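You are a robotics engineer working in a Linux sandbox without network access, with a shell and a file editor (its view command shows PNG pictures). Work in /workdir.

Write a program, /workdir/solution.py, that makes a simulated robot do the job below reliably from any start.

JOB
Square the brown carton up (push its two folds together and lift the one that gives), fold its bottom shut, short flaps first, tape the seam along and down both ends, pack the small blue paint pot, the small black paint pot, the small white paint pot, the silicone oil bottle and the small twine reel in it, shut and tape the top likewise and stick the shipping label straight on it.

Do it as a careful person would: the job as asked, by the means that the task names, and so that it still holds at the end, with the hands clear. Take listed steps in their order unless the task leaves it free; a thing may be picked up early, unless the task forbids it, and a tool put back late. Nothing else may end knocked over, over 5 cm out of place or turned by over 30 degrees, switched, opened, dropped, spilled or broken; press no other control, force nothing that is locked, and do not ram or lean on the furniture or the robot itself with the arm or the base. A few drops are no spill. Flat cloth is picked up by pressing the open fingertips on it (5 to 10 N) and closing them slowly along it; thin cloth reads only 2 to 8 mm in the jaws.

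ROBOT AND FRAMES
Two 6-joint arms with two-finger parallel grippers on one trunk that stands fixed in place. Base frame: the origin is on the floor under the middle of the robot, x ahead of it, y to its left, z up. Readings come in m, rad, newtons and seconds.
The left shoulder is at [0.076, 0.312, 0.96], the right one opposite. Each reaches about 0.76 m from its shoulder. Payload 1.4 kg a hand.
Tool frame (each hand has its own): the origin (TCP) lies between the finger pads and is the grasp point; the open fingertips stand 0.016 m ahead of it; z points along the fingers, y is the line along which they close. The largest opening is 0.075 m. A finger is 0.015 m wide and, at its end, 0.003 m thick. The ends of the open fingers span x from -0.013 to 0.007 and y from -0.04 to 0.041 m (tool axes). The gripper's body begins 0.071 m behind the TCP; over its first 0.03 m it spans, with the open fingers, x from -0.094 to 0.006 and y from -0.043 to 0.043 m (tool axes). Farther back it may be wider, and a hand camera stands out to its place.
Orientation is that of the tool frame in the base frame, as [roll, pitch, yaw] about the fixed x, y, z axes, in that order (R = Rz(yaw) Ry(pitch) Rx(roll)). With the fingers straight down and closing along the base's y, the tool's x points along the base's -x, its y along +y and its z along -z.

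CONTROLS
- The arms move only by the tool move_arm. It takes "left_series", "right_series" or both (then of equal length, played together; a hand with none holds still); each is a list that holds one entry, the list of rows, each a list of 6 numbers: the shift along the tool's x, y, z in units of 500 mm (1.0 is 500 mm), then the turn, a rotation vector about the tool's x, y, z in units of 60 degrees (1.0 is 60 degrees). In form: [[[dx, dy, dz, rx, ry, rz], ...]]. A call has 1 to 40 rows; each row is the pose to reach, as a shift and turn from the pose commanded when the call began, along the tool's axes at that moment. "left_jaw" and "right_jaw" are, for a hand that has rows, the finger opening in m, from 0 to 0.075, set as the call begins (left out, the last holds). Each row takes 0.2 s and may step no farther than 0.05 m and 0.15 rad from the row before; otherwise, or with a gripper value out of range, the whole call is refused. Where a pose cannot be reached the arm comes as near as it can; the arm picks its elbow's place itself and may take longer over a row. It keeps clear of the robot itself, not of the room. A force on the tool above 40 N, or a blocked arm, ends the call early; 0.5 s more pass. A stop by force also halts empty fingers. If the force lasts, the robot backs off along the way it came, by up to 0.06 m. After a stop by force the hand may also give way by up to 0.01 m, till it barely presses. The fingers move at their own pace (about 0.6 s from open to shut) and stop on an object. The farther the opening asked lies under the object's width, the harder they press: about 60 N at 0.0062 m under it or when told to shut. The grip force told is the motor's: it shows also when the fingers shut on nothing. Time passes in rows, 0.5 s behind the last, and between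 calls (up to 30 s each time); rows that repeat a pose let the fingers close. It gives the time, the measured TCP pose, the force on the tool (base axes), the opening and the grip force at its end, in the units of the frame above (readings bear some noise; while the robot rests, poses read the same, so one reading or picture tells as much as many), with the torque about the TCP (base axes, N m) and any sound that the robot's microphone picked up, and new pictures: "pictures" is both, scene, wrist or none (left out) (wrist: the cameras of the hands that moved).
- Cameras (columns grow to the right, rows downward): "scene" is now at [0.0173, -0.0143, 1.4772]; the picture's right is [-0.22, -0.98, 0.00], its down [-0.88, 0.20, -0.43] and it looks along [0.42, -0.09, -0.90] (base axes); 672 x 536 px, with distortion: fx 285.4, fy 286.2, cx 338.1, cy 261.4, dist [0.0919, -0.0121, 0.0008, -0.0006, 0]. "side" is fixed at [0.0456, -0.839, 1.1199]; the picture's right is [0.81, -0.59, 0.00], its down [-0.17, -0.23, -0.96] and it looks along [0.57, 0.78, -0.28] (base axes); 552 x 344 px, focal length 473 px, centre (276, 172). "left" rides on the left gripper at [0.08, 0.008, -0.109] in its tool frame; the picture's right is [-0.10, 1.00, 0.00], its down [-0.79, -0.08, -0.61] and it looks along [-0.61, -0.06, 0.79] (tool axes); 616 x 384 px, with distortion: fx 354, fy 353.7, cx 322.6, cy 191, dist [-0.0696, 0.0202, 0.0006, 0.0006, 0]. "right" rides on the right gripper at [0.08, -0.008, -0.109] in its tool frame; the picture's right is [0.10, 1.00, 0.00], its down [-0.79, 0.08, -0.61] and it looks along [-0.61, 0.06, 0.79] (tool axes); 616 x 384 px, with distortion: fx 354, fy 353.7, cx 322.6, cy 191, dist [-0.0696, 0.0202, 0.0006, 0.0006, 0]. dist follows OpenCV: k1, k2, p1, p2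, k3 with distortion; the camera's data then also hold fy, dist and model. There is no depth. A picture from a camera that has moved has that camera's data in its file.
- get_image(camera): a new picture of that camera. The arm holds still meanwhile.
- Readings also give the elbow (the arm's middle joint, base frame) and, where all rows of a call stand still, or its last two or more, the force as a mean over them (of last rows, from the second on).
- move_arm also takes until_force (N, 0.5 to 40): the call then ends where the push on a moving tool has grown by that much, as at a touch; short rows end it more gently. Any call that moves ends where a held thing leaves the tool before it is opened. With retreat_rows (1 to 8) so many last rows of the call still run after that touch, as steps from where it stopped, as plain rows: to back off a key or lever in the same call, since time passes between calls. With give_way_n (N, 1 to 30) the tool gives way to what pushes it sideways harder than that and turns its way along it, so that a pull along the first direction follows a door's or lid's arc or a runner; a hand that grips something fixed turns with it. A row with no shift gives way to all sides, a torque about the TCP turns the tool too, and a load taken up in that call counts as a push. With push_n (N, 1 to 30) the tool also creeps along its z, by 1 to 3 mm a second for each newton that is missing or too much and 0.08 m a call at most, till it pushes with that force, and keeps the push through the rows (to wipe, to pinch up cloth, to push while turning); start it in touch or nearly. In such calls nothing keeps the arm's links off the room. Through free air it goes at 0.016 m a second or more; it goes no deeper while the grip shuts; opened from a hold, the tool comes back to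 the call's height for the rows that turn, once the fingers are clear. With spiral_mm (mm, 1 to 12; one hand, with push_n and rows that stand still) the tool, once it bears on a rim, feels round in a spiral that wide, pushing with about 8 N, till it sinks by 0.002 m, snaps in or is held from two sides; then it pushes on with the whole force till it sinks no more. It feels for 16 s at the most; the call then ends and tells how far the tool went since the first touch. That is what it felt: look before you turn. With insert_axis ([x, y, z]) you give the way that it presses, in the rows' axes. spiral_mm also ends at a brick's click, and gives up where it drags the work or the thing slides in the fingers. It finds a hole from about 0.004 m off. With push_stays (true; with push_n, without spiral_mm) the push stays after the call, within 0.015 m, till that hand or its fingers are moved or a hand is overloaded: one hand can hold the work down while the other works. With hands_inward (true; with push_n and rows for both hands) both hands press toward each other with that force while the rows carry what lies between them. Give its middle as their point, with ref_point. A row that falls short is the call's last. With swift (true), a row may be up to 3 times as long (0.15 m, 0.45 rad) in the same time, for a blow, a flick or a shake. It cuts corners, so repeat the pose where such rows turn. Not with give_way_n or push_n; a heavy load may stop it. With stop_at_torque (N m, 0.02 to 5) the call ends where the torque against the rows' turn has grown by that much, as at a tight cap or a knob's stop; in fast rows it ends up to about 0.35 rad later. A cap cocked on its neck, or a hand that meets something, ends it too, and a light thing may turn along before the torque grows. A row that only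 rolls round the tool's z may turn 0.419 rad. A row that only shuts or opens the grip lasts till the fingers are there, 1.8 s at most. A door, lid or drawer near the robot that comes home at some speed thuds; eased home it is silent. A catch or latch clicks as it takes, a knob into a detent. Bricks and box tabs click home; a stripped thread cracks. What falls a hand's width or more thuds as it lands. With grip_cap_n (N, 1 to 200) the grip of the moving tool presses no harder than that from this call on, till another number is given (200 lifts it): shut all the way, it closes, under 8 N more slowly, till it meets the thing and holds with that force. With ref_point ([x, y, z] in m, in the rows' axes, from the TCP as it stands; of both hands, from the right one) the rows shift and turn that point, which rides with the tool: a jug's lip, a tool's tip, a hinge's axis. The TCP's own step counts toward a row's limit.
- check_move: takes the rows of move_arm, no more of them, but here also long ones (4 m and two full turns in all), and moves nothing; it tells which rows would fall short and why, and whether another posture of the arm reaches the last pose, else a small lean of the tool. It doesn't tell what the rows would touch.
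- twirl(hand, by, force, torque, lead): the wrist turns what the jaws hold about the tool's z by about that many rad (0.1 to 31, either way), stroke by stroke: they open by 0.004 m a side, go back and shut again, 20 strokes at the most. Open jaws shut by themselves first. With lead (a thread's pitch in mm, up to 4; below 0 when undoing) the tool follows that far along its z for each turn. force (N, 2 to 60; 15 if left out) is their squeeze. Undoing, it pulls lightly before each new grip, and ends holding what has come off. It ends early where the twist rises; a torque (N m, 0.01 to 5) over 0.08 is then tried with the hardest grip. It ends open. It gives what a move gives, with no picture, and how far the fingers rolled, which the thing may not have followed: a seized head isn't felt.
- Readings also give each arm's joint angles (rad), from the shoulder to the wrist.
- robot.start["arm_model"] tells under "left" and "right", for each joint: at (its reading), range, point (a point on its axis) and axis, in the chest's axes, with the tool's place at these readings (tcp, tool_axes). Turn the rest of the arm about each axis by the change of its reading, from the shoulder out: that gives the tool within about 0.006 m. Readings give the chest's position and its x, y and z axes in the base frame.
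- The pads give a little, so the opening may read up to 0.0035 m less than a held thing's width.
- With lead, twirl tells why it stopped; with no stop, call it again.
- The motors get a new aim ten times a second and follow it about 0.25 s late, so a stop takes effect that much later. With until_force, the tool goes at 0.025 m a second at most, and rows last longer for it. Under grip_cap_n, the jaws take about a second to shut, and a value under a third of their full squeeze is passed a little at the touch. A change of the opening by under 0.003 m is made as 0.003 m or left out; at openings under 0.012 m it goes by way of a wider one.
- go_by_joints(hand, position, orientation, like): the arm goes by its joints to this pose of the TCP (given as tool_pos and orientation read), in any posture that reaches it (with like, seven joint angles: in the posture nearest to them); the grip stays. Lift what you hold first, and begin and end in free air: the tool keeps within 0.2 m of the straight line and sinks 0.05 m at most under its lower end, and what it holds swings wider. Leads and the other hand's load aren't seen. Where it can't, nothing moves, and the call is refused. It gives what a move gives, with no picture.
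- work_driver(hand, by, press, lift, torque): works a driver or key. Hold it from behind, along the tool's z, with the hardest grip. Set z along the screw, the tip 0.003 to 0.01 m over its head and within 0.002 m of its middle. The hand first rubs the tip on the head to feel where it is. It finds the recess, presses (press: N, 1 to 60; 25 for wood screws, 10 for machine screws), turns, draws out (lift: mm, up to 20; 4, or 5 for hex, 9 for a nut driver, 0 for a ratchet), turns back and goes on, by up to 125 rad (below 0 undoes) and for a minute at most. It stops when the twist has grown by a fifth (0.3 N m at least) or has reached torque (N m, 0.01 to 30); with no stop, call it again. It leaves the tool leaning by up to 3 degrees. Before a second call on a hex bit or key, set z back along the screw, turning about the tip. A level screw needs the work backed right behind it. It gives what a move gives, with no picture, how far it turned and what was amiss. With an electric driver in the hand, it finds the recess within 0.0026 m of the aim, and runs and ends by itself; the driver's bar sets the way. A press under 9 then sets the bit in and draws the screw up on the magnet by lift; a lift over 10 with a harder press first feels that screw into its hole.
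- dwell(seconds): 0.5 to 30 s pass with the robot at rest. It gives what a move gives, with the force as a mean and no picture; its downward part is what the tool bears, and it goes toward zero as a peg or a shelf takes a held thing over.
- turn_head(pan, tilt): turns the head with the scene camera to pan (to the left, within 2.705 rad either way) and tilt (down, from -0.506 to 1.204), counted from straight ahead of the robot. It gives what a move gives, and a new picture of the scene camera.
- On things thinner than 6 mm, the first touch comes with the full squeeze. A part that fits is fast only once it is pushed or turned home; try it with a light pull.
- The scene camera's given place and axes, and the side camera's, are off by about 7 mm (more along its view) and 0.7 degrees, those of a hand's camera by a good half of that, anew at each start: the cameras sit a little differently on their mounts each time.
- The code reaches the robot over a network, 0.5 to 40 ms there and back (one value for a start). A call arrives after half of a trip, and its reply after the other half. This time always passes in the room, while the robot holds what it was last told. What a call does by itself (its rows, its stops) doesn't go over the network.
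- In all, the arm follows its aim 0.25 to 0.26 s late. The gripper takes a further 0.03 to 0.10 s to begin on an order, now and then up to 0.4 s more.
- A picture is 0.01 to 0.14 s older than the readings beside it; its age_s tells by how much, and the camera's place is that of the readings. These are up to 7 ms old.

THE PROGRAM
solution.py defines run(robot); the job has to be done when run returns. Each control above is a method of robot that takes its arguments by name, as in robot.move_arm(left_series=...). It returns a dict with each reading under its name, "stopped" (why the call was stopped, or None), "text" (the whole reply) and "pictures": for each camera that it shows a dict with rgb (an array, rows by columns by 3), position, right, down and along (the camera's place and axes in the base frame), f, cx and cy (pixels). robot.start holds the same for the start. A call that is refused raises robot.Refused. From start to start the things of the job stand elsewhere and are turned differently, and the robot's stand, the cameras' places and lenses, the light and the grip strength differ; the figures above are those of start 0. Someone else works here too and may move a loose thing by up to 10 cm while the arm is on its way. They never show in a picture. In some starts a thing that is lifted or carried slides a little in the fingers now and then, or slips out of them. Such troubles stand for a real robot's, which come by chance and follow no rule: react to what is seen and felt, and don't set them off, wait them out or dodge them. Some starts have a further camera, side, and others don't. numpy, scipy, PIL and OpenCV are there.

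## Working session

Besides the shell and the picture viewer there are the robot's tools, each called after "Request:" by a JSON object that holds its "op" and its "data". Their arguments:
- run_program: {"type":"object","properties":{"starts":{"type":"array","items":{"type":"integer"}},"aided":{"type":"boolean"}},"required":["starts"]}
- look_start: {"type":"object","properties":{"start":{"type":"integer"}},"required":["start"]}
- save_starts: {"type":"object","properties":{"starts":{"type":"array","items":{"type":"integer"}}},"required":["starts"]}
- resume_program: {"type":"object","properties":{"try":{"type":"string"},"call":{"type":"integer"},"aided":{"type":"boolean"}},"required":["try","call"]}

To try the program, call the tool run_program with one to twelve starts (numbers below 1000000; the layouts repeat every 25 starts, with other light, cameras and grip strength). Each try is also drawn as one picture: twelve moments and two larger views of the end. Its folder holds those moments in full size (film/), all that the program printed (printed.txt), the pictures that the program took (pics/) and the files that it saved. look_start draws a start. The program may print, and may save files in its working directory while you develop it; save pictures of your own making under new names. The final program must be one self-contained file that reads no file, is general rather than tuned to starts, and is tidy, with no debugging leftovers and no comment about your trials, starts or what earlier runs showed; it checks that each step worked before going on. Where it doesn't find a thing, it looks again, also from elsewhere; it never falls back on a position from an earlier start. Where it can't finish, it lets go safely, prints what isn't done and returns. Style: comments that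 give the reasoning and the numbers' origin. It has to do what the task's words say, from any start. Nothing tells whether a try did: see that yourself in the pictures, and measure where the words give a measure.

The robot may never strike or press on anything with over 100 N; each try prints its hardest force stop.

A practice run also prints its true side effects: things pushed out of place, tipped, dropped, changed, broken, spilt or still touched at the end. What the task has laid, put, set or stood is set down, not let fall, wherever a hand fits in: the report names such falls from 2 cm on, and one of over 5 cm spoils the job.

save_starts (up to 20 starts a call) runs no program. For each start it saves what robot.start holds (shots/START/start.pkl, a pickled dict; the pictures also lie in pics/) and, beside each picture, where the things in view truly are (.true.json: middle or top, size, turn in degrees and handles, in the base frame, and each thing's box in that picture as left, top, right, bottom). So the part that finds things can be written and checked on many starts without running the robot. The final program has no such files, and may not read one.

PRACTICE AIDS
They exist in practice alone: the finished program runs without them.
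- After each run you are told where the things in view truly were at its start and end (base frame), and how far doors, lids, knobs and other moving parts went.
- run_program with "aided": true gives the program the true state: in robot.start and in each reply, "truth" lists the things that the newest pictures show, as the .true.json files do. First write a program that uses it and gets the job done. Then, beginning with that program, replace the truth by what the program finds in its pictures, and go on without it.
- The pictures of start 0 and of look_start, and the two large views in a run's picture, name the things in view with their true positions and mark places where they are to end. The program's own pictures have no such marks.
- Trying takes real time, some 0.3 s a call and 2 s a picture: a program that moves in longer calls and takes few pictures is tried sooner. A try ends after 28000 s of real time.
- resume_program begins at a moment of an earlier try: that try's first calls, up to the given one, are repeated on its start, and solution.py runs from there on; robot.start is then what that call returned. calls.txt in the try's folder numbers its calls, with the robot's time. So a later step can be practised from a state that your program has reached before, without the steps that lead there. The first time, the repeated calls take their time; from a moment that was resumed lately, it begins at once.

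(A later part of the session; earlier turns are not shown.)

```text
truly, at the start (base frame, m): brown carton middle [0.512, -0.195, 0.742], turned -65.0 degrees; small blue paint pot middle [0.477, 0.077, 0.776], turned 102.0 degrees; brown carton inside top [0.471, -0.213, 0.821], turned -65.0 degrees; small black paint pot middle [0.451, 0.15, 0.776], turned 110.0 degrees; small white paint pot middle [0.425, 0.224, 0.776], turned 118.0 degrees; silicone oil bottle middle [0.541, 0.135, 0.783], turned 110.0 degrees; small twine reel middle [0.511, 0.22, 0.772], turned -70.0 degrees; shipping label middle [0.673, 0.075, 0.815], turned -106.0 degrees; brown carton left bottom flap middle [0.422, -0.206, 0.748], turned to 0.0 degrees (shut 90.0, open 0.0); brown carton front bottom flap middle [0.43, -0.232, 0.742], turned to 0.0 degrees (shut 90.0, open 0.0); brown carton left wall middle [0.5, -0.17, 0.748], turned to 2.0 degrees (shut 90.0, open 0.0); brown carton left top flap middle [0.578, -0.134, 0.748], turned to 0.0 degrees (shut 90.0, open 0.0); brown carton front top flap middle [0.593, -0.157, 0.742], turned to 0.0 degrees (shut 90.0, open 0.0); brown carton back bottom flap middle [0.494, -0.373, 0.751], turned to 0.0 degrees (shut 90.0, open 0.0); brown carton back wall middle [0.576, -0.336, 0.751], turned to 178.0 degrees (shut 90.0, open 0.0); brown carton right bottom flap middle [0.509, -0.397, 0.744], turned to -0.0 degrees (shut 90.0, open 0.0)
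truly, at the end (base frame, m): brown carton middle [0.411, -0.076, 0.793], turned 104.0 degrees; small blue paint pot middle [0.544, -0.123, 0.777], turned 66.0 degrees; brown carton inside top [0.487, -0.056, 0.749], turned 104.0 degrees; small black paint pot middle [0.467, -0.142, 0.777], turned 54.0 degrees; small white paint pot middle [0.524, -0.049, 0.774], turned 91.0 degrees; silicone oil bottle middle [0.486, -0.106, 0.785], turned 67.0 degrees; small twine reel middle [0.603, -0.059, 0.762], turned -62.0 degrees; shipping label middle [0.673, 0.075, 0.815], turned -106.0 degrees
truly, parts that move: brown carton left bottom flap turns from 90 (shut) to 0 (open) degrees: 0 at the start, 0 to 170.6 on the way, 89.8 at the end; brown carton front bottom flap turns from 90 (shut) to 0 (open) degrees: 0 at the start, -10.4 to 90.4 on the way, 90.1 at the end; brown carton left wall turns from 90 (shut) to 0 (open) degrees: 2 at the start, 2 to 135 on the way, 87.6 at the end; brown carton left top flap turns from 90 (shut) to 0 (open) degrees: 0 at the start, -0.6 to 11.3 on the way, 1.5 at the end; brown carton front top flap turns from 90 (shut) to 0 (open) degrees: 0 at the start, -3 to 2.8 on the way, 0.5 at the end; brown carton back bottom flap turns from 90 (shut) to 0 (open) degrees: 0 at the start, -24.2 to 90.4 on the way, 90 at the end; brown carton back wall turns from 90 (shut) to 0 (open) degrees: 178 at the start, 45 to 178 on the way, 92.4 at the end; brown carton right bottom flap turns from 90 (shut) to 0 (open) degrees: -0 at the start, -0 to 169.3 on the way, 89.8 at the end
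Could not pack the white paint pot: a move ended early: stopped in row 3 (right hand): the held thing left the tool; the commanded pose is now the measured one.
Could not pack the twine reel: a move ended early: stopped in row 9 (right hand): the held thing left the tool; the commanded pose is now the measured one.
Could not pack the twine reel: a move ended early: stopped in row 1 (right hand): the arm was blocked (hand on something outside); the commanded pose is now the measured one.
Could not pack the twine reel: a move ended early: stopped in row 1 (right hand): the arm was blocked (hand on something outside); the commanded pose is now the measured one.
Could not pack the twine reel: a move ended early: stopped in row 1 (right hand): the arm was blocked (hand on something outside); the commanded pose is now the measured one.
Could not pack the twine reel: a move ended early: stopped in row 1 (right hand): the arm was blocked (forearm on something outside); the commanded pose is now the measured one.
Could not pack the twine reel: a move ended early: stopped in row 3 (right hand): the arm was blocked (hand on something outside); the commanded pose is now the measured one.
Not done: pack the twine reel; fold the top flaps; tape the first half of the top seam; turn the carton round for the rest of the top seam; tape the second half of the top seam; stick the label on; get the label straight.

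start 215: the program ran to its end; ended at 1861 s after 1122 calls; force stops 0; side effects: none; picture: runs/147_start215/film.png
truly, at the start (base frame, m): brown carton middle [0.475, -0.122, 0.742], turned -90.0 degrees; small blue paint pot middle [0.383, 0.095, 0.776], turned 95.0 degrees; brown carton inside top [0.43, -0.122, 0.821], turned -90.0 degrees; small black paint pot middle [0.366, 0.171, 0.776], turned 103.0 degrees; small white paint pot middle [0.349, 0.247, 0.776], turned 111.0 degrees; silicone oil bottle middle [0.454, 0.144, 0.783], turned 103.0 degrees; small twine reel middle [0.434, 0.232, 0.772], turned -77.0 degrees; shipping label middle [0.589, 0.14, 0.815], turned -90.0 degrees; brown carton left bottom flap middle [0.389, -0.094, 0.748], turned to 0.0 degrees (shut 90.0, open 0.0); brown carton front bottom flap middle [0.385, -0.122, 0.742], turned to 0.0 degrees (shut 90.0, open 0.0); brown carton left wall middle [0.475, -0.094, 0.748], turned to 2.0 degrees (shut 90.0, open 0.0); brown carton back bottom flap middle [0.385, -0.277, 0.751], turned to 0.0 degrees (shut 90.0, open 0.0); brown carton right bottom flap middle [0.389, -0.305, 0.744], turned to -0.0 degrees (shut 90.0, open 0.0); brown carton back wall middle [0.475, -0.277, 0.751], turned to 178.0 degrees (shut 90.0, open 0.0); order board middle [0.407, 0.18, 0.743], turned 103.0 degrees; brown carton left top flap middle [0.561, -0.094, 0.748], turned to 0.0 degrees (shut 90.0, open 0.0)
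truly, at the end (base frame, m): brown carton middle [0.541, -0.228, 0.792], turned -89.0 degrees; small blue paint pot middle [0.423, -0.151, 0.777], turned -112.0 degrees; brown carton inside top [0.462, -0.229, 0.748], turned -89.0 degrees; small black paint pot middle [0.506, -0.146, 0.777], turned -133.0 degrees; small white paint pot middle [0.417, -0.231, 0.773], turned -130.0 degrees; silicone oil bottle middle [0.475, -0.181, 0.784], turned -141.0 degrees; small twine reel middle [0.503, -0.224, 0.769], turned 25.0 degrees; shipping label middle [0.444, -0.232, 0.845], turned 179.0 degrees
truly, parts that move: brown carton left bottom flap turns from 90 (shut) to 0 (open) degrees: 0 at the start, 0 to 170 on the way, 89.7 at the end; brown carton front bottom flap turns from 90 (shut) to 0 (open) degrees: 0 at the start, -5.5 to 90.5 on the way, 90 at the end; brown carton left wall turns from 90 (shut) to 0 (open) degrees: 2 at the start, 2 to 94.4 on the way, 87.5 at the end; brown carton back bottom flap turns from 90 (shut) to 0 (open) degrees: 0 at the start, -25.4 to 90.5 on the way, 90 at the end; brown carton right bottom flap turns from 90 (shut) to 0 (open) degrees: -0 at the start, -0 to 168.5 on the way, 92.4 at the end; brown carton back wall turns from 90 (shut) to 0 (open) degrees: 178 at the start, 45 to 178 on the way, 92.5 at the end; brown carton left top flap turns from 90 (shut) to 0 (open) degrees: 0 at the start, -0.1 to 103.2 on the way, 89.9 at the end; brown carton front top flap turns from 90 (shut) to 0 (open) degrees: 0 at the start, -4.8 to 90.5 on the way, 90.1 at the end
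Could not fold the bottom flaps: a flap does not go down.
The job is done.
```

```bash
cd /workdir; ls runs/147_start213 runs/147_start213/pics | head -100; grep -n "stopped\|left the tool" runs/147_start213/calls.txt | head -20; tail -5 runs/147_start213/calls.txt | cut -c1-300; cat /tmp/cp.py
```

```text
runs/147_start213:
calls.txt
film
film.png
pics
printed.txt
solution.py

runs/147_start213/pics:
000_left.json
000_left.png
000_right.json
000_right.png
000_scene.json
000_scene.png
000_side.json
000_side.png
004_scene.json
004_scene.png
005_scene.json
005_scene.png
006_scene.json
006_scene.png
008_left.json
008_left.png
011_left.json
011_left.png
013_left.json
013_left.png
016_left.json
016_left.png
018_left.json
018_left.png
021_left.json
021_left.png
023_left.json
023_left.png
027_right.json
027_right.png
030_right.json
030_right.png
032_right.json
032_right.png
035_right.json
035_right.png
037_right.json
037_right.png
040_right.json
040_right.png
043_right.json
043_right.png
046_scene.json
046_scene.png
047_scene.json
047_scene.png
048_scene.json
048_scene.png
049_scene.json
049_scene.png
050_scene.json
050_scene.png
052_right.json
052_right.png
070_scene.json
070_scene.png
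071_scene.json
071_scene.png
072_scene.json
072_scene.png
074_scene.json
074_scene.png
082_scene.json
082_scene.png
083_scene.json
083_scene.png
085_scene.json
085_scene.png
093_scene.json
093_scene.png
094_scene.json
094_scene.png
098_scene.json
098_scene.png
121_scene.json
121_scene.png
122_scene.json
122_scene.png
124_scene.json
124_scene.png
140_scene.json
140_scene.png
141_scene.json
141_scene.png
142_scene.json
142_scene.png
144_scene.json
144_scene.png
157_scene.json
157_scene.png
159_scene.json
491 855.3 s move_arm
492 856.9 s move_arm
493 858.2 s move_arm
494 861.4 s move_arm
495 861.5 s get_image
"""cp.py run call call ... : pictures of these calls"""
import cv2,numpy as np,glob,re,sys
R=glob.glob('/workdir/runs/'+sys.argv[1]+'*')[0]+'/'
calls=[l.split() for l in open(R+'calls.txt')]
n=[int(c[0]) for c in calls if c[-1] in('get_image','turn_head')]
fs=sorted(glob.glob(R+'pics/*.png'),key=lambda f:int(re.search(r'(\d+)_\w+\.png',f)[1]))
m=dict(zip(n[::-1],fs[::-1])); ims=[]
for k in map(int,sys.argv[2:]):
    k=min(m,key=lambda c:abs(c-k)); im=cv2.imread(m[k]); im=im[40:424,30:646] if 'scene' in m[k] else cv2.resize(im,(616,384)); im=im.copy(); cv2.putText(im,str(k),(5,20),0,0.7,(0,255,255),2); ims.append(im); print(k,m[k])
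while len(ims)>3 and len(ims)%3: ims.append(0*ims[0])
cv2.imwrite('/workdir/v/m.png',np.vstack([np.hstack(ims[i:i+3]) for i in range(0,len(ims),3)]))
```

View /workdir/runs/147_start213/film.png

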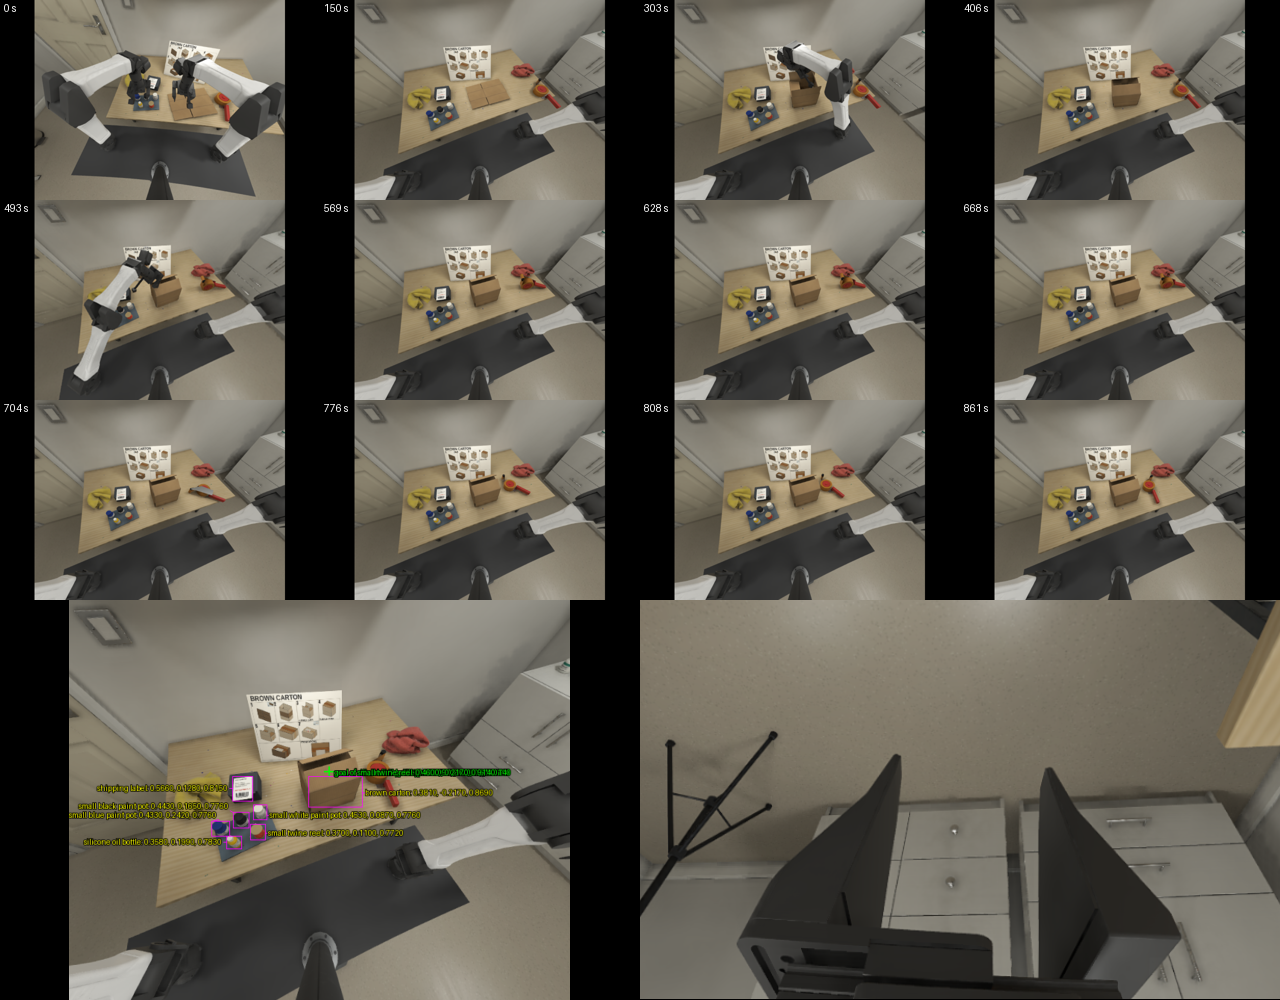

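```bash
cd /workdir && sed -n 1,175p src/p4_bench.py
```

```text
from p3_things import *  #dev

# ---------------------------------------------------------------------------------------------
# The job: what is known of the bench, and the tape gun's handling
# ---------------------------------------------------------------------------------------------

PARKED = {'left': frame([0.2, 0.58, 1.0], aim(50, 10)), 'right': frame([0.0, -0.66, 0.98], aim(-100, 10))}
# Before anything is found: all that lies on the bench is under 0.1 m high, but for a card that
# stands at its back.
LYING_THINGS = block(on_table(0.6, 0), 0.8, 1.8, 0.09)
BACK, BACK_HEIGHT = 0.68, 0.29


def handle_grip(side, tilt, along=0.025, up=-0.002):
    """A tool pose in the gun's frame. The fingers lean toward the nose; with side 1 the camera is on that side."""
    return frame([along, 0, up], axes(Ry(-tilt) @ -UP, [side, 0, 0]))


# The plain grips reach the gun as it is found, with more tilt the farther off that is. The working
# grip is turned half round, so that the wrist can hold the gun nose down at the carton; it needs the
# gun to lie turned outward. A gun that has fallen may need one of the other turned grips.
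PLAIN_GRIPS = [handle_grip(-1, tilt) for tilt in (0, 12, 24, 36)]
TURNED_GRIPS = [handle_grip(1, tilt) for tilt in (0, 12, -12, -24)]
WORKING_GRIP = handle_grip(1, 15, 0.048, -0.005)
HANDLE = 0.014, 0.036  # the opening on it: 22 mm across, 35 mm from corner to corner
FULL_GRIP, LOOSE = 200, 10

STARTED, SPRUNG = 22, 50  # a flap that has been bent to 45 or 90 degrees springs back to these
FOLDED = 33  # from this angle on, a fingertip takes a long flap down without sliding the carton
BOTTOM_UP, UPRIGHT = 0.177, 0.101  # height of the upper creases, on open flaps and on the bottom
# Edges of the fingers from tip to root: the four of the shut pair, and the back of one open finger.
SHUT_EDGES = np.array([[(tip, side * 0.003, 0.016), (root, side * 0.018, -0.04)]
                       for tip, root in ((-0.012, -0.058), (0.006, 0.006)) for side in (-1, 1)])
OPEN_EDGE = np.array([[(-0.003, -0.0405, 0.016), (-0.003, -0.0595, -0.04)]])


class Standing:
    """The standing carton: its frame on the bench, its upper creases' height, its flaps' angles."""

    def __init__(self, pose, rim, square):
        self.pose, self.rim, self.square, self.flaps = pose, rim, square, OPEN.copy()

    def plates(self, pose, square, *flaps):
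        return carton_plates(pose @ frame(UP * (self.rim - WALL / 2)), square, flaps,
                             OPEN if self.rim == BOTTOM_UP else SHUT)

    def model(self, pose, *shape):
        return card(self.plates(pose, *shape))

    def box(self):
        above = FLAP * np.cos(np.radians(min(self.flaps.min(), 85)))
        skew = HALF_WIDTH * abs(np.cos(np.radians(self.square)))
        out = CARD / 2 - FLAP * np.sin(np.radians(min(self.flaps.min(), 0)))
        return block(self.pose, 2 * (HALF_WIDTH + out), 2 * (HALF_LENGTH + skew + out), self.rim + above)

    def in_view(self):
        """The flaps whose angles a picture can tell: the long ones hide the short ones once they lean."""
        return (NEAR, FAR) if self.flaps[[NEAR, FAR]].max() > 15 else (NEAR, FAR, LEFT, RIGHT)

    def outline(self, picture, side=None, angle=None):
        """The pixels that the carton covers, or would cover with one flap at another angle."""
        flaps = np.where(np.arange(4) == side, angle, self.flaps)
        return picture.draw([plate.corners() for plate in self.plates(self.pose, self.square, *flaps)]) > 0

    def raised_flaps(self, picture):
        """The flaps' angles, put right where card shows beyond the outline as a raised flap would."""
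        flaps = self.flaps.copy()
        beyond = (cv2.dilate(self.outline(picture).astype(np.uint8), np.ones((5, 5))) == 0) & ~picture.hidden
        for side, angle in itertools.product(self.in_view(), (SPRUNG, STARTED, 0)):
            only = beyond & self.outline(picture, side, angle)
            if angle < self.flaps[side] - 15 and only.sum() > 25 and picture.layer('card')[only].mean() > 0.75:
                flaps[side] = angle
        return flaps

    def point(self, x, y, z=0.0):
        """A point in the carton's axes, with z counted from the upper creases."""
        return app(self.pose, [x, y, self.rim + z])

    def aim(self, heading, tilt, roll=0.0):
        return self.pose[:3, :3] @ aim(heading, tilt, roll)

    def flap(self, side, angle=0.0):
        """A frame in the middle of a flap's crease: z along the flap, x out of its outer face."""
        return self.pose @ carton_wall(side, self.square) @ frame(UP * self.rim, Ry(-angle))

    def way_down(self, side, last):
        """Angles 8 degrees apart for a finger that folds a flap, from well outside of it."""
        return range(last, int(self.flaps[side]) - 16, -8)[::-1]

    def folding(self, side, angle, R, place, reach=0.056, edges=SHUT_EDGES):
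        """The tool pose in which a finger holds a flap at this angle, at a place along its crease.

        At first the finger's slanting edge bears on the flap's free edge, which presses the carton
        down and keeps it from sliding. Once the flap lies along the finger, the tip takes over.
        """
        flap, runs = self.flap(side, angle), edges[:, 1] - edges[:, 0]
        seen = runs @ R.T @ self.flap(side)[:3, :3]
        slants = np.degrees(np.arctan2(-seen[:, 0], seen[:, 2]))
        k = slants.argmax()
        if angle >= slants[k]:
            return touching(app(flap, [0, place, reach]), R, edges[k, 0])
        share = (FLAP - reach) / np.hypot(seen[k, 0], seen[k, 2])
        return touching(app(flap, [0, place + share * seen[k, 1], FLAP]), R, edges[k, 0] + share * runs[k])


class Workplace:
    """Keeps track of the things on the bench, and finds them again when they have moved."""

    def __init__(self, robot):
        self.rig = Rig(robot)
        self.left, self.right = self.rig.arms
        self.eye = Eye(self.rig)
        self.edge = None
        self.lying, self.square, self.far_flaps = None, 2.0, OPEN  # the carton while it does not stand
        self.carton = None
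        self.gun = self.gun_home = self.gun_rest = self.grip = None
        self.feeder = None
        self.items = {}

    def feeder_box(self):
        return Box(self.feeder @ frame([0.015, 0, -LABEL_HEIGHT / 2]), [0.145, 0.12, LABEL_HEIGHT])

    def clutter(self, *without):
        """Boxes round all that is on the bench, but for the things named."""
        if self.edge is None:
            return [LYING_THINGS, block(on_table(BACK + 0.2, -0.15), 0.4, 0.8, BACK_HEIGHT)]
        boxes = {'back': block(on_table(max(BACK, self.edge + 0.44) + 0.2, -0.15), 0.4, 0.8, BACK_HEIGHT),
                 'feeder': self.feeder_box()}
        if self.carton is not None:
            boxes['carton'] = self.carton.box()
        else:
            corners = np.concatenate([plate.corners() for plate in lying_plates(frame(), self.square, self.far_flaps)])
            low, high = corners.min(0), corners.max(0)
            boxes['carton'] = Box(self.lying @ frame((low + high) / 2), high - low)
        if self.grip is None:
            boxes['handle'] = Box(self.gun, [0.12, 0.022, 0.03])
            boxes['gun'] = Box(self.gun @ frame([0.16, 0.018, 0]), [0.17, 0.125, 2 * GUN_HEIGHT])
        for item, pose in self.items.items():
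            boxes[item] = block(pose, item.width, item.width, item.height)
        return [box for name, box in boxes.items() if name not in without]

    def park(self, *arms):
        """Move hands out of the head camera's view."""
        for arm in arms or self.rig.arms:
            if apart(arm.pose, PARKED[arm.name]) > 0.06:
                arm.travel(PARKED[arm.name], self.clutter())

    def look_round(self, what, look, picture=None, free=None):
        """What look finds in a picture; if that fails, again with the free hands parked and the head turned."""
        def pictures():
            yield picture or self.eye.scene()
            for arm in self.rig.arms if free is None else free:
                self.park(arm)
            for head in (HEAD, *OTHER_HEADS):
                yield self.eye.scene(head)

        sightings = []
        for each in pictures():
            seen = look(each)
            check(what, seen, each, seen.model)  #dev
            if seen.clear:
                return seen
            sightings += [seen] * seen.sure
        if not sightings:
            raise Trouble(f'the {what} is not to be seen')
        return max(sightings, key=lambda seen: seen.share)

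    def find(self, what, model, middle, reach, turns=(0,), shape=(), slack=(), picture=None, free=None):
        """Search round one or more poses."""
        def look(each):
            return likeliest(*[search(each, model, pose, reach, turns, shape, slack)
                               for pose in np.reshape(middle, (-1, 4, 4))])

        return self.look_round(what, look, picture, free)
```

```bash
cd /workdir && sed -n 175,345p src/p4_bench.py
```

```text
    def track(self, what, model, pose, turns=(0,), shape=(), slack=(), hand=None, picture=None, free=None):
        """Measure a thing where it was last, with a hand's camera if one is given, or else search."""
        near = self.eye.take(hand.name) if hand else picture or self.eye.scene()
        seen = measure([near], model, pose, shape, slack)
        if hand and not seen.clear:
            # At the end of its reach a hand lies up to 20 mm from where it is thought to be.
            seen = search(near, model, pose, (0.03, 0.03), (0,), shape, slack)
        check(what, seen, near, model)  #dev
        if seen.clear:
            return seen
        # Someone else may have moved it by 0.1 m.
        return self.find(what, model, pose, (0.14, 0.14), turns, shape, slack, None if hand else near, free)

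    def approach(self, locate, hover):
        """Bring the hands near a thing, and again if it has moved meanwhile or they had to leave."""
        pose = locate(False)
        for _ in range(3):
            hover()
            hands = [arm.pose for arm in self.rig.arms]
            before, pose = pose, locate(True)
            if apart(pose, before) < 0.012 and np.linalg.norm(turn_between(pose, before)) < 0.15:
                if any(apart(arm.pose, hand) > 0.02 for arm, hand in zip(self.rig.arms, hands)):
                    hover()
                return
        raise Trouble('it does not stay in its place')

    def lying_model(self, pose, square):
        return card(lying_plates(pose, square, self.far_flaps))

    def locate_lying(self, near=False):
        seen = self.track('carton', self.lying_model, self.lying, range(-30, 31, 10), [self.square],
                          [0.1 if self.square < 3 else 8])
        self.lying, self.square = seen.pose, seen.shape[0]
        return self.lying

    def locate_carton(self, near=False, free=None):
        """With a hand near it, less of the carton is seen, so its shape is then taken as known."""
        carton, picture = self.carton, self.eye.scene()
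        for _ in range(2):
            seen = self.track('carton', carton.model, carton.pose, range(-75, 91, 15), [carton.square, *carton.flaps],
                              [1] * 5 if near else [5, 6, 6, 6, 6], picture=picture, free=free)
            carton.pose, carton.square, carton.flaps = seen.pose, seen.shape[0], seen.shape[1:]
            picture, expected = seen.pictures[0], carton.flaps
            carton.flaps = carton.raised_flaps(picture)
            if (carton.flaps == expected).all():
                break
            print('   OPEN', carton.flaps.round())  #dev
        return carton.pose

    def note_item(self, item, seen):
        """Whether it is on the mat or beside it makes 4 mm in its measured place."""
        under = item.under(seen.pose)
        rise = ground(seen.pictures[0], *under[:2])[0][:3, 3] - under
        if abs(rise[2]) > MAT / 2:
            seen = measure(seen.pictures, seen.model, moved(seen.pose, rise))
        self.items[item] = seen.pose

    def locate_item(self, item, hand=None, picture=None):
        """Measure an item where it stood, with a hand's camera if one is given, or else examine it."""
        near, pose = self.eye.take(hand.name) if hand else picture or self.eye.scene(), self.items[item]
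        seen = measure([near], item.model, pose)
        if hand and not seen.clear:
            seen = search(near, item.model, pose, (0.03, 0.03))
        seen = despite_glare(item, seen)
        check(item.name, seen, near, seen.model)  #dev
        if item.stands(pose) and seen.sure and (seen.share > 0.65 or hand and apart(seen.pose, pose) < 0.008):
            self.note_item(item, seen)
        else:
            self.examine(item)

    def examine(self, item):
        """Search for an item that has been moved or has fallen, and look at it from a second side."""
        others = [app(self.feeder, FEEDER), self.carton.box().corners()]
        others += [points for other, pose in self.items.items() if other is not item for points, _ in other.bare(pose)]
        self.park()
        last, floor = self.items[item], cuboid((self.edge - 0.2, self.edge), (-0.8, 0.8), [TABLE])
        found = self.look_round(
            item.name, lambda each: search_item(each.without([*others, floor]), item, item.under(last)))
        self.items[item] = found.pose
        foot = ground(found.pictures[0], *item.under(found.pose)[:2])[0]
        middle = foot[:3, 3] + UP * item.width / 2

        def view(arm):
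            # At this place, in tool axes, the camera sees all of it, just clear of the fingertips.
            poses = [touching(middle, aim(arm.heading(middle), tilt, roll), [-0.01, 0, 0.1])
                     for tilt in (0, 15, 30, 45) for roll in range(-135, 181, 45)]
            # The more its line of sight differs from the head's, the better.
            return arm.choose(poses, lambda pose: [pose], self.clutter(), 0.075, cost=lambda pose: 0.2 * unit(
                middle - app(pose, HAND_CAMERA.mean(0))) @ unit(middle - HEAD_PLACE))

        arm = max(self.rig.arms, key=lambda arm: view(arm)[1])
        arm.travel(view(arm)[0], self.clutter(), 0.075)
        seen = attitude_of([found.pictures[0], self.eye.take(arm.name).without(others)], item, foot)
        if item.stands(seen.pose) and item.stands(found.pose):
            seen = max(seen, found, key=lambda each: each.share)
        check(item.name, seen, seen.pictures[0], seen.model)  #dev
        if seen.share < 0.45:
            self.items[item] = last
            raise Trouble(f'the {item.name} is not to be made out')
        self.note_item(item, seen)
        self.park(arm)

    def look_at_end(self):
        """A picture of the standing carton's right end and top, from the right hand's camera."""
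        arm, carton = self.right, self.carton
        # The camera sees this place, in tool axes, from 0.3 m and just clear of the fingertips.
        in_view = np.array([-0.05, 0, 0.16])
        poses = [touching(carton.point(0, -HALF_LENGTH, -0.03), carton.aim(heading, tilt), in_view)
                 for heading in (80, 70, 60, 50) for tilt in (38, 30, 22)]
        arm.travel(arm.choose(poses, lambda pose: [pose], self.clutter())[0], self.clutter(), 0.075)
        picture = self.eye.take('right')
        self.park(arm)
        return picture

    def tape_on_end(self, picture):
        """Places (x, z from the bench) in a 4 mm grid on the right end wall that show tape."""
        grid = cuboid(np.arange(-0.1, 0.1, 0.004), [-HALF_LENGTH - CARD / 2],
                      np.arange(0, self.carton.rim - 0.004, 0.004))
        taped = grid[picture.at(picture.layer('tape'), picture.project(app(self.carton.pose, grid))) > 0.5]
        keep(picture, self.carton.model(self.carton.pose, 90, *self.carton.flaps), 'end'); print('   end', len(taped), *((taped.min(0), taped.max(0), np.median(taped, axis=0)) if len(taped) else ()))  #dev
        return taped[:, ::2]

    def see_flaps(self):
        """From above, a half-raised long flap hides in the carton's outline; from the end it shows."""
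        carton = self.carton
        self.locate_carton()
        pictures = [self.eye.scene(), self.look_at_end()]

        def agreement(side, angle):
            # Of angles that the pictures cannot tell apart, the one that was expected wins.
            return sum((picture.layer('card') - 0.5)[carton.outline(picture, side, angle) & ~picture.hidden].sum()
                       for picture in pictures) - abs(angle - carton.flaps[side])

        for side in 2 * carton.in_view():
            carton.flaps[side] = max([carton.flaps[side], *range(0, 91, 6)], key=lambda angle: agreement(side, angle))
        print('   flaps', carton.flaps.round(), flaps()); [keep(p, carton.model(carton.pose, carton.square, *carton.flaps), 'flaps') for p in pictures]  #dev

    def see_which_way_up(self):
        """With its bottom taped it has one outline whichever way up it is; the tape on its end tells."""
        if self.carton is None:
            self.carton = Standing(self.lying @ frame([-FLAP / 2, 0, 0]), UPRIGHT, 90.0)
        self.carton = Standing(self.carton.pose, BOTTOM_UP, 90.0)
        self.carton.flaps = SHUT.copy()
        self.park()
        pose = self.find('carton', self.carton.model, self.carton.pose, (0.15, 0.15), range(-75, 91, 15),
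                         [90, *SHUT], [3] * 5).pose
        self.carton.pose = pose
        taped = self.tape_on_end(self.look_at_end())
        if len(taped) < 30:
            raise Trouble("no tape is seen on the carton's end")
        x, z = np.median(taped, axis=0)
        if z < 0.05:
            self.carton = Standing(pose, UPRIGHT, 90.0)
        elif z < 0.11 and x > 0:
            self.carton, self.lying, self.square = None, pose @ frame([FLAP / 2, 0, 0]), 90.0
        elif z < 0.11:
            raise Trouble('the carton lies with its opening away from the hands')

    def see_open_carton(self):
        """While all its flaps are open it may lie, flat or squared to any degree, or stand."""
        picture, standing = self.eye.scene(), Standing(self.lying, BOTTOM_UP, 85.0)
        lying = likeliest(*[search(picture, self.lying_model, self.lying, (0.14, 0.14), range(-30, 31, 15),
                                   [square], [8]) for square in (2, 25, 50, 75, 100)])
        upright = search(picture, standing.model, self.lying @ frame([0.05, 0, 0]),
                         (0.16, 0.14), range(-30, 31, 15), [85, *OPEN], [8] * 5)
        check('carton', lying, picture, self.lying_model); print('   upright', round(upright.merit, 2), round(lying.merit, 2))  #dev
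        if not (lying.sure or upright.sure):
            raise Trouble('the carton is not to be seen')
        if upright.merit > lying.merit:
            self.carton, standing.pose, standing.square = standing, upright.pose, upright.shape[0]
```

```bash
cd /workdir && awk '/def find_gun|def rest_for_gun|def see_which_way_up/{p=1} p' src/p4_bench.py | sed -n 12,75p; echo ...; awk '/def rest_for_gun/{p=1} p' src/p4_bench.py
```

```text
        if len(taped) < 30:
            raise Trouble("no tape is seen on the carton's end")
        x, z = np.median(taped, axis=0)
        if z < 0.05:
            self.carton = Standing(pose, UPRIGHT, 90.0)
        elif z < 0.11 and x > 0:
            self.carton, self.lying, self.square = None, pose @ frame([FLAP / 2, 0, 0]), 90.0
        elif z < 0.11:
            raise Trouble('the carton lies with its opening away from the hands')

    def see_open_carton(self):
        """While all its flaps are open it may lie, flat or squared to any degree, or stand."""
        picture, standing = self.eye.scene(), Standing(self.lying, BOTTOM_UP, 85.0)
        lying = likeliest(*[search(picture, self.lying_model, self.lying, (0.14, 0.14), range(-30, 31, 15),
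                                   [square], [8]) for square in (2, 25, 50, 75, 100)])
        upright = search(picture, standing.model, self.lying @ frame([0.05, 0, 0]),
                         (0.16, 0.14), range(-30, 31, 15), [85, *OPEN], [8] * 5)
        check('carton', lying, picture, self.lying_model); print('   upright', round(upright.merit, 2), round(lying.merit, 2))  #dev
        if not (lying.sure or upright.sure):
            raise Trouble('the carton is not to be seen')
        if upright.merit > lying.merit:
            self.carton, standing.pose, standing.square = standing, upright.pose, upright.shape[0]
        else:
            self.lying, self.square = lying.pose, max(lying.shape[0], 2)

    def survey(self):
        """Calibrate on the flat carton, then find everything else."""
        self.park()
        flat = self.find('flat carton', flat_carton, on_table(0.45, -0.18), (0.2, 0.2), range(-40, 41, 10)).pose
        scenes, views = [self.eye.scene()], []
        flat = measure(scenes, flat_carton, flat).pose
        for arm in self.rig.arms:
            outline = app(flat, RING * [0.14, 0.2, 0] + [0, -HALF_WIDTH, 0])
            for angles in self.eye.viewpoints(arm, outline, self.clutter()):
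                arm.travel(arm.posture(angles).tools[0], self.clutter(), jaw=0)
                picture = self.eye.take(arm.name)
                views.append((arm, arm.angles, picture))
            self.park(arm)
        scenes.append(self.eye.scene())
        again = measure(scenes[1:], flat_carton, flat)
        if not again.sure or apart(again.pose, flat) > 0.003:
            raise Trouble('the carton was moved during the calibration')
        self.lying = self.eye.calibrate(flat, scenes, views)
        picture = self.eye.scene()
        self.gun = self.gun_home = self.find('tape gun', gun, frame([0.44, -0.56, TABLE + GUN_HEIGHT]),
                                             (0.2, 0.24), range(-40, 41, 10), picture=picture).pose
        self.feeder = self.find('label', feeder, frame([0.6, 0.1, TABLE + LABEL_HEIGHT]), (0.2, 0.3),
                                range(-30, 31, 15), picture=picture).pose
        for item in ITEMS:
            self.items[item] = self.look_round(item.name, lambda each: despite_glare(
                item, search(each, item.model, frame([0.44, 0.12, TABLE + MAT]), (0.24, 0.32))), picture).pose
        self.edge = bench_edge(picture)

    def locate_gun(self):
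        """If it has fallen, it is anywhere on the right of the bench, and in any of its attitudes."""
        seen, middle = measure([self.eye.scene()], gun, self.gun), frame([0.4, -0.56, TABLE + GUN_HEIGHT])
        if not (seen.clear and seen.share > 0.75):
            seen = self.find('tape gun', gun, middle @ GUN_ATTITUDES, (0.24, 0.4), range(0, 360, 20))
        check('tape gun', seen, seen.pictures[0], gun)  #dev
        self.gun = seen.pose

    def take_gun(self, grip, free=None, force=FULL_GRIP):
        arm = self.right

...
    def rest_for_gun(self):
        """A bare place, as far to the right as can be, at which both grips reach the gun."""
        plain = self.right.choose(PLAIN_GRIPS, lambda grip: [moved(self.gun_home @ grip, UP * z) for z in (0, 0.07)])[0]
        picture, grips = self.eye.scene(), (plain, WORKING_GRIP)
        bare = np.maximum(picture.layer('bench'), picture.draw([points for points, _ in gun(self.gun)]) > 0)
        head = np.r_[RING * 0.06 + ROLL, RING[::2] * 0.03 + ROLLER, RING[::2] * 0.03 + [0.19, -0.01, 0]]
        places = [frame([x, y, TABLE + GUN_HEIGHT], Rz(yaw)) for x, y, yaw
                  in itertools.product(np.arange(0.22, 0.43, 0.02), np.arange(-0.77, -0.52, 0.02), range(0, 46, 5))]

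        def cost(place):
            taken = 1 - picture.at(bare, picture.project(app(place, head - UP * GUN_HEIGHT))).mean()
            return 2 * taken + 0.7 * app(place, ROLL)[1]

        # The gun rests on its roll, which has to be well on the bench.
        return self.right.choose([place for place in places if app(place, ROLL)[0] > self.edge + 0.065],
                                 lambda place: [moved(place @ grip, UP * z) for grip in grips for z in (0, 0.07)],
                                 cost=cost)[0]
```

```bash
cd /workdir && grep -n "GUN\|def gun" src/p3_things.py; awk '/^# The tape gun|^GUN_/{p=1} p' src/p3_things.py | head -50; awk '$NF!="move_arm"' runs/147_start213/calls.txt | awk '$1>280' | tr '\n' ';' | cut -c1-3000
```

```text
65:GUN_HEIGHT, GUN_WEIGHT, GUN_MIDDLE = 0.029, 3.7, np.array([0.115, 0.012, 0])
67:GUN_BALLS = np.array([(-0.04, 0, 0, 0.025), (0, 0, 0, 0.025), (0.04, 0, 0, 0.025), (*ROLL, 0.058),
69:GUN_PARTS = [(cuboid((-0.06, 0.07), (-0.011, 0.011), (-0.0135, 0.0135)), 'red'),
72:GUN_PLATE = np.c_[[0.057, 0.057, 0.156, 0.235, 0.226, 0.155], [-0.015, 0.04, 0.041, -0.025, -0.04, -0.025],
76:GUN_ATTITUDES = np.array([frame(), OVER, frame(UP * 0.005, Ry(-20) @ Rx(-90)), frame(UP * -0.011, Ry(-6) @ Rx(90))])
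80:def gun(M):
83:    plate = GUN_PLATE if side < 0 else np.tile(ROLLER, (len(GUN_PLATE), 1))
84:    return rigid([*GUN_PARTS, (drum(0.0355, 0.023 * side, 0.024 * side, ROLL), 'red'), (plate, None)])(M)
# The tape gun lies on its side. Its frame is in the middle of the handle, x toward the head.
GUN_HEIGHT, GUN_WEIGHT, GUN_MIDDLE = 0.029, 3.7, np.array([0.115, 0.012, 0])
ROLL, ROLLER, ROLLER_RADIUS = np.array([0.13, 0.027, 0]), np.array([0.234, -0.032, 0]), 0.012
GUN_BALLS = np.array([(-0.04, 0, 0, 0.025), (0, 0, 0, 0.025), (0.04, 0, 0, 0.025), (*ROLL, 0.058),
                      (0.17, 0, 0, 0.035), (0.225, -0.025, 0, 0.032)])
GUN_PARTS = [(cuboid((-0.06, 0.07), (-0.011, 0.011), (-0.0135, 0.0135)), 'red'),
             (np.r_[drum(0.012, -0.026, 0.026, ROLLER), drum(0.012, -0.026, 0.026, [0.18, 0, 0])], None),
             (drum(0.053, -0.0245, 0.0245, ROLL), 'tape')]
GUN_PLATE = np.c_[[0.057, 0.057, 0.156, 0.235, 0.226, 0.155], [-0.015, 0.04, 0.041, -0.025, -0.04, -0.025],
                  np.full(6, -0.028)]
OVER = frame(R=Rx(180))
# After a fall it may also lie on its other side, or stand on its handle's end and its roll or its roller.
GUN_ATTITUDES = np.array([frame(), OVER, frame(UP * 0.005, Ry(-20) @ Rx(-90)), frame(UP * -0.011, Ry(-6) @ Rx(90))])
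HEAD_PLACE = np.array([0, 0, 1.48])


def gun(M):
    """On its proper side it shows the roll's hub; on the other one a steel plate covers half of that."""
    side = np.sign(app(inv(M), HEAD_PLACE)[2])
    plate = GUN_PLATE if side < 0 else np.tile(ROLLER, (len(GUN_PLATE), 1))
    return rigid([*GUN_PARTS, (drum(0.0355, 0.023 * side, 0.024 * side, ROLL), 'red'), (plate, None)])(M)


# The label lies on its feeder. Their frame is in the label's middle, x away from its free end.
LABEL_HEIGHT, LABEL = 0.075, cuboid((-0.057, 0.057), (-0.038, 0.038), (0, 0.0001))
FEEDER = cuboid((-0.028, 0.084), (-0.06, 0.06), (-LABEL_HEIGHT, -0.001))
label = rigid([(LABEL, 'white')])
feeder = rigid([(FEEDER, 'grey'), (LABEL, 'white')])  # it is black, but its top shines


class Item:
    """A thing to be packed, with its frame under its foot.

    It is taken by its top, with the TCP at the height grip; held is its width there. Standing, it is
    known by the parts of its top. Lying, it may hide those, so its whole outline counts.
    """

    def __init__(self, name, height, width, grip, held, parts, outline=()):
        self.name, self.height, self.width, self.grip, self.held = name, height, width, grip, held
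        self.model, self.outlined = rigid(parts), rigid(outline or parts)
        self.bare = rigid([(points, 'thing') for points, _ in outline] or parts)
        self.lying = frame([height / 2, 0, width / 2], Rz(180) @ Ry(90))  # with its foot toward x, its own x down

    @staticmethod
    def stands(pose):
        return pose[2, 2] > 0.5

    def under(self, pose):
        """The point under its middle on which it rests."""
        return app(pose, ZERO if self.stands(pose) else [self.width / 2, 0, self.height / 2])
287 449.4 s get_image;298 464.7 s get_image;299 464.8 s get_image;301 467.9 s get_image;317 498.7 s get_image;318 498.8 s get_image;320 503.6 s get_image;322 508.5 s get_image;323 508.6 s get_image;324 538.6 s get_image;326 543.5 s get_image;338 559.2 s get_image;339 559.4 s get_image;341 564.3 s get_image;343 569.2 s get_image;344 569.6 s get_image;346 574.7 s get_image;358 587.3 s go_by_joints;362 595.1 s get_image;363 595.2 s get_image;365 600.1 s get_image;367 605.0 s get_image;368 605.5 s get_image;370 610.7 s get_image;371 610.8 s get_image;383 627.5 s get_image;384 627.7 s get_image;386 632.6 s get_image;388 637.5 s get_image;389 638.0 s get_image;391 643.0 s get_image;403 658.6 s get_image;404 658.7 s get_image;406 663.5 s get_image;408 668.4 s get_image;409 668.8 s get_image;411 673.9 s get_image;423 689.4 s get_image;432 704.2 s get_image;433 704.3 s get_image;434 734.3 s get_image;436 738.8 s get_image;437 738.9 s get_image;455 776.0 s get_image;456 776.4 s get_image;458 780.8 s get_image;471 798.0 s get_image;472 798.2 s get_image;474 803.0 s get_image;476 807.9 s get_image;477 807.9 s get_image;478 838.0 s get_image;480 841.8 s get_image;495 861.5 s get_image;
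```

```bash
cd /workdir && python /tmp/cp.py 147_start213 323 326 339 346 363 371 384 391 404 411 423 433 && grep -n "gun" src/p5_job.py | cut -c1-150
```

```text
323 /workdir/runs/147_start213/pics/350_scene.png
326 /workdir/runs/147_start213/pics/353_right.png
339 /workdir/runs/147_start213/pics/366_scene.png
346 /workdir/runs/147_start213/pics/373_right.png
363 /workdir/runs/147_start213/pics/390_scene.png
371 /workdir/runs/147_start213/pics/398_scene.png
384 /workdir/runs/147_start213/pics/411_scene.png
391 /workdir/runs/147_start213/pics/418_right.png
404 /workdir/runs/147_start213/pics/431_scene.png
411 /workdir/runs/147_start213/pics/438_right.png
423 /workdir/runs/147_start213/pics/450_scene.png
433 /workdir/runs/147_start213/pics/460_scene.png
19:    """Guides the gun's roller in the plane of the seam: y along it, z up from the upper creases.
31:        """The tool's pose with the gun nose down and its roller at y, z. It leans as the wrist needs."""
118:        """Lay the gun out of the way, and choose where the carton is squared and where it stands."""
120:        if self.gun_rest is None:
121:            self.gun_rest = self.rest_for_gun()
122:        self.move_gun(self.gun_rest)
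137:                # The left hand counts more: it could knock an item over, the right one only nudge the gun.
147:        if VERBOSE: print('  rest', self.gun_rest[:2, 3].round(2), round(yaw_of(self.gun_rest)), 'flat', self.flat_goal[:2, 3], round(yaw_of(self.
149:    def carry_gun(self, place):
150:        """One move toward a place; where the wrist cannot turn the gun that far, it is laid down part turned."""
151:        roll = max((0, 180, 90, -90), key=lambda roll: self.gun[2, :3] @ Rx(roll)[:, 2])
152:        # A gun that stands is set down leaning by 45 degrees, well past its balance, to settle on its proper side.
155:        goals = [place] + [self.gun_home @ frame(ROLL, Rz(by)) @ frame(-ROLL) for by in range(-120, 121, 30)]
162:            return [moved(pose, UP * z) for pose in (self.gun @ taking(grip, lean), goal @ down @ over @ grip)
172:            lambda way: poses(*way), self.clutter('gun', 'handle'), cost=lambda way: cost(*way))[0]
174:        if self.gun_is_far() and (abs(lean) > 12 or spare(self.right.solve(poses(grip, lean, goal)[:2])).min() < 0.02):
175:            return self.draw_gun_near()
176:        self.take_gun(taking(grip, lean))
177:        self.hold_gun(over @ grip)
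178:        self.put_gun(goal @ down)
180:    def gun_is_far(self):
183:        now, home = (np.linalg.norm((app(pose, ROLL) - shoulder)[:2]) for pose in (self.gun, self.gun_home))
186:    def draw_gun_near(self):
187:        """Slide the gun up to 0.12 m nearer, with the fingertips pressed on its roll, over its centre of gravity."""
188:        arm, top = self.right, app(self.gun, ROLL) + UP * (0.025 if abs(self.gun[2, 2]) > 0.5 else 0.053)
200:        # The bench's friction is half of the push and of the gun's weight.
206:        self.gun = moved(self.gun, way)
208:    def turn_gun_over(self):
209:        """Hang the gun by its handle's end, so loosely that it swivels, and lay it down the other way.
211:        Returns False if the hand cannot do that where the gun lies.
213:        arm, start, end = self.right, self.gun @ OVER, -0.038
231:        places = [self.gun_home @ frame(ROLL, Rz(by)) @ frame(-ROLL) for by in range(-30, 91, 15)]
233:                          self.clutter('gun', 'handle'), cost=lambda way: apart(way[1], self.gun_home) / 2)[0]
236:        self.take_gun(inv(self.gun) @ way_up(*up)[0], force=LOOSE)
239:        trace_gun('hanging')  #dev
243:        trace_gun('swung')  #dev
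244:        self.feel_gun()
246:        trace_gun('touched')  #dev
248:        arm.load, self.grip, self.gun = Load(), None, down[1]
250:        trace_gun('down')  #dev
255:    def move_gun(self, place):
258:            self.locate_gun()
259:            if apart(self.gun, place) < 0.025 and np.linalg.norm(turn_between(self.gun, place)) < np.radians(8):
262:                raise Trouble('the gun does not get to its place')
263:            if self.gun[2, 2] > -0.5:
264:                self.carry_gun(place)
265:            elif not self.turn_gun_over():
266:                self.carry_gun(self.gun_home)
268:    def put_gun_back(self):
269:        self.move_gun(self.gun_home)
693:        The gun cannot be brought down the left wall, so the carton is turned round for the other half.
696:        self.move_gun(self.gun_rest)
702:        self.take_gun(WORKING_GRIP, free=[right])
705:        trace_gun('there')  #dev
707:        roller = Roller(right, carton, self.see_gun_in_hand(), self.asides[0])
715:        # By now the tape holds the flaps, and the gun needs the left hand's place.
720:        # Lifting the gun draws the tape across the blade.
723:        trace_gun('cut')  #dev
724:        self.put_gun(self.gun_rest)
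1178:                ('get the label straight', self.check_label), ('put the tape gun back', self.put_gun_back)]
1193:        """Bring the hands clear, and set down the gun or an item that they still hold."""
1197:                    self.put_gun(self.gun)
1248:            if job.gun_rest is not None and not job.attempt(*steps[-1]):
```

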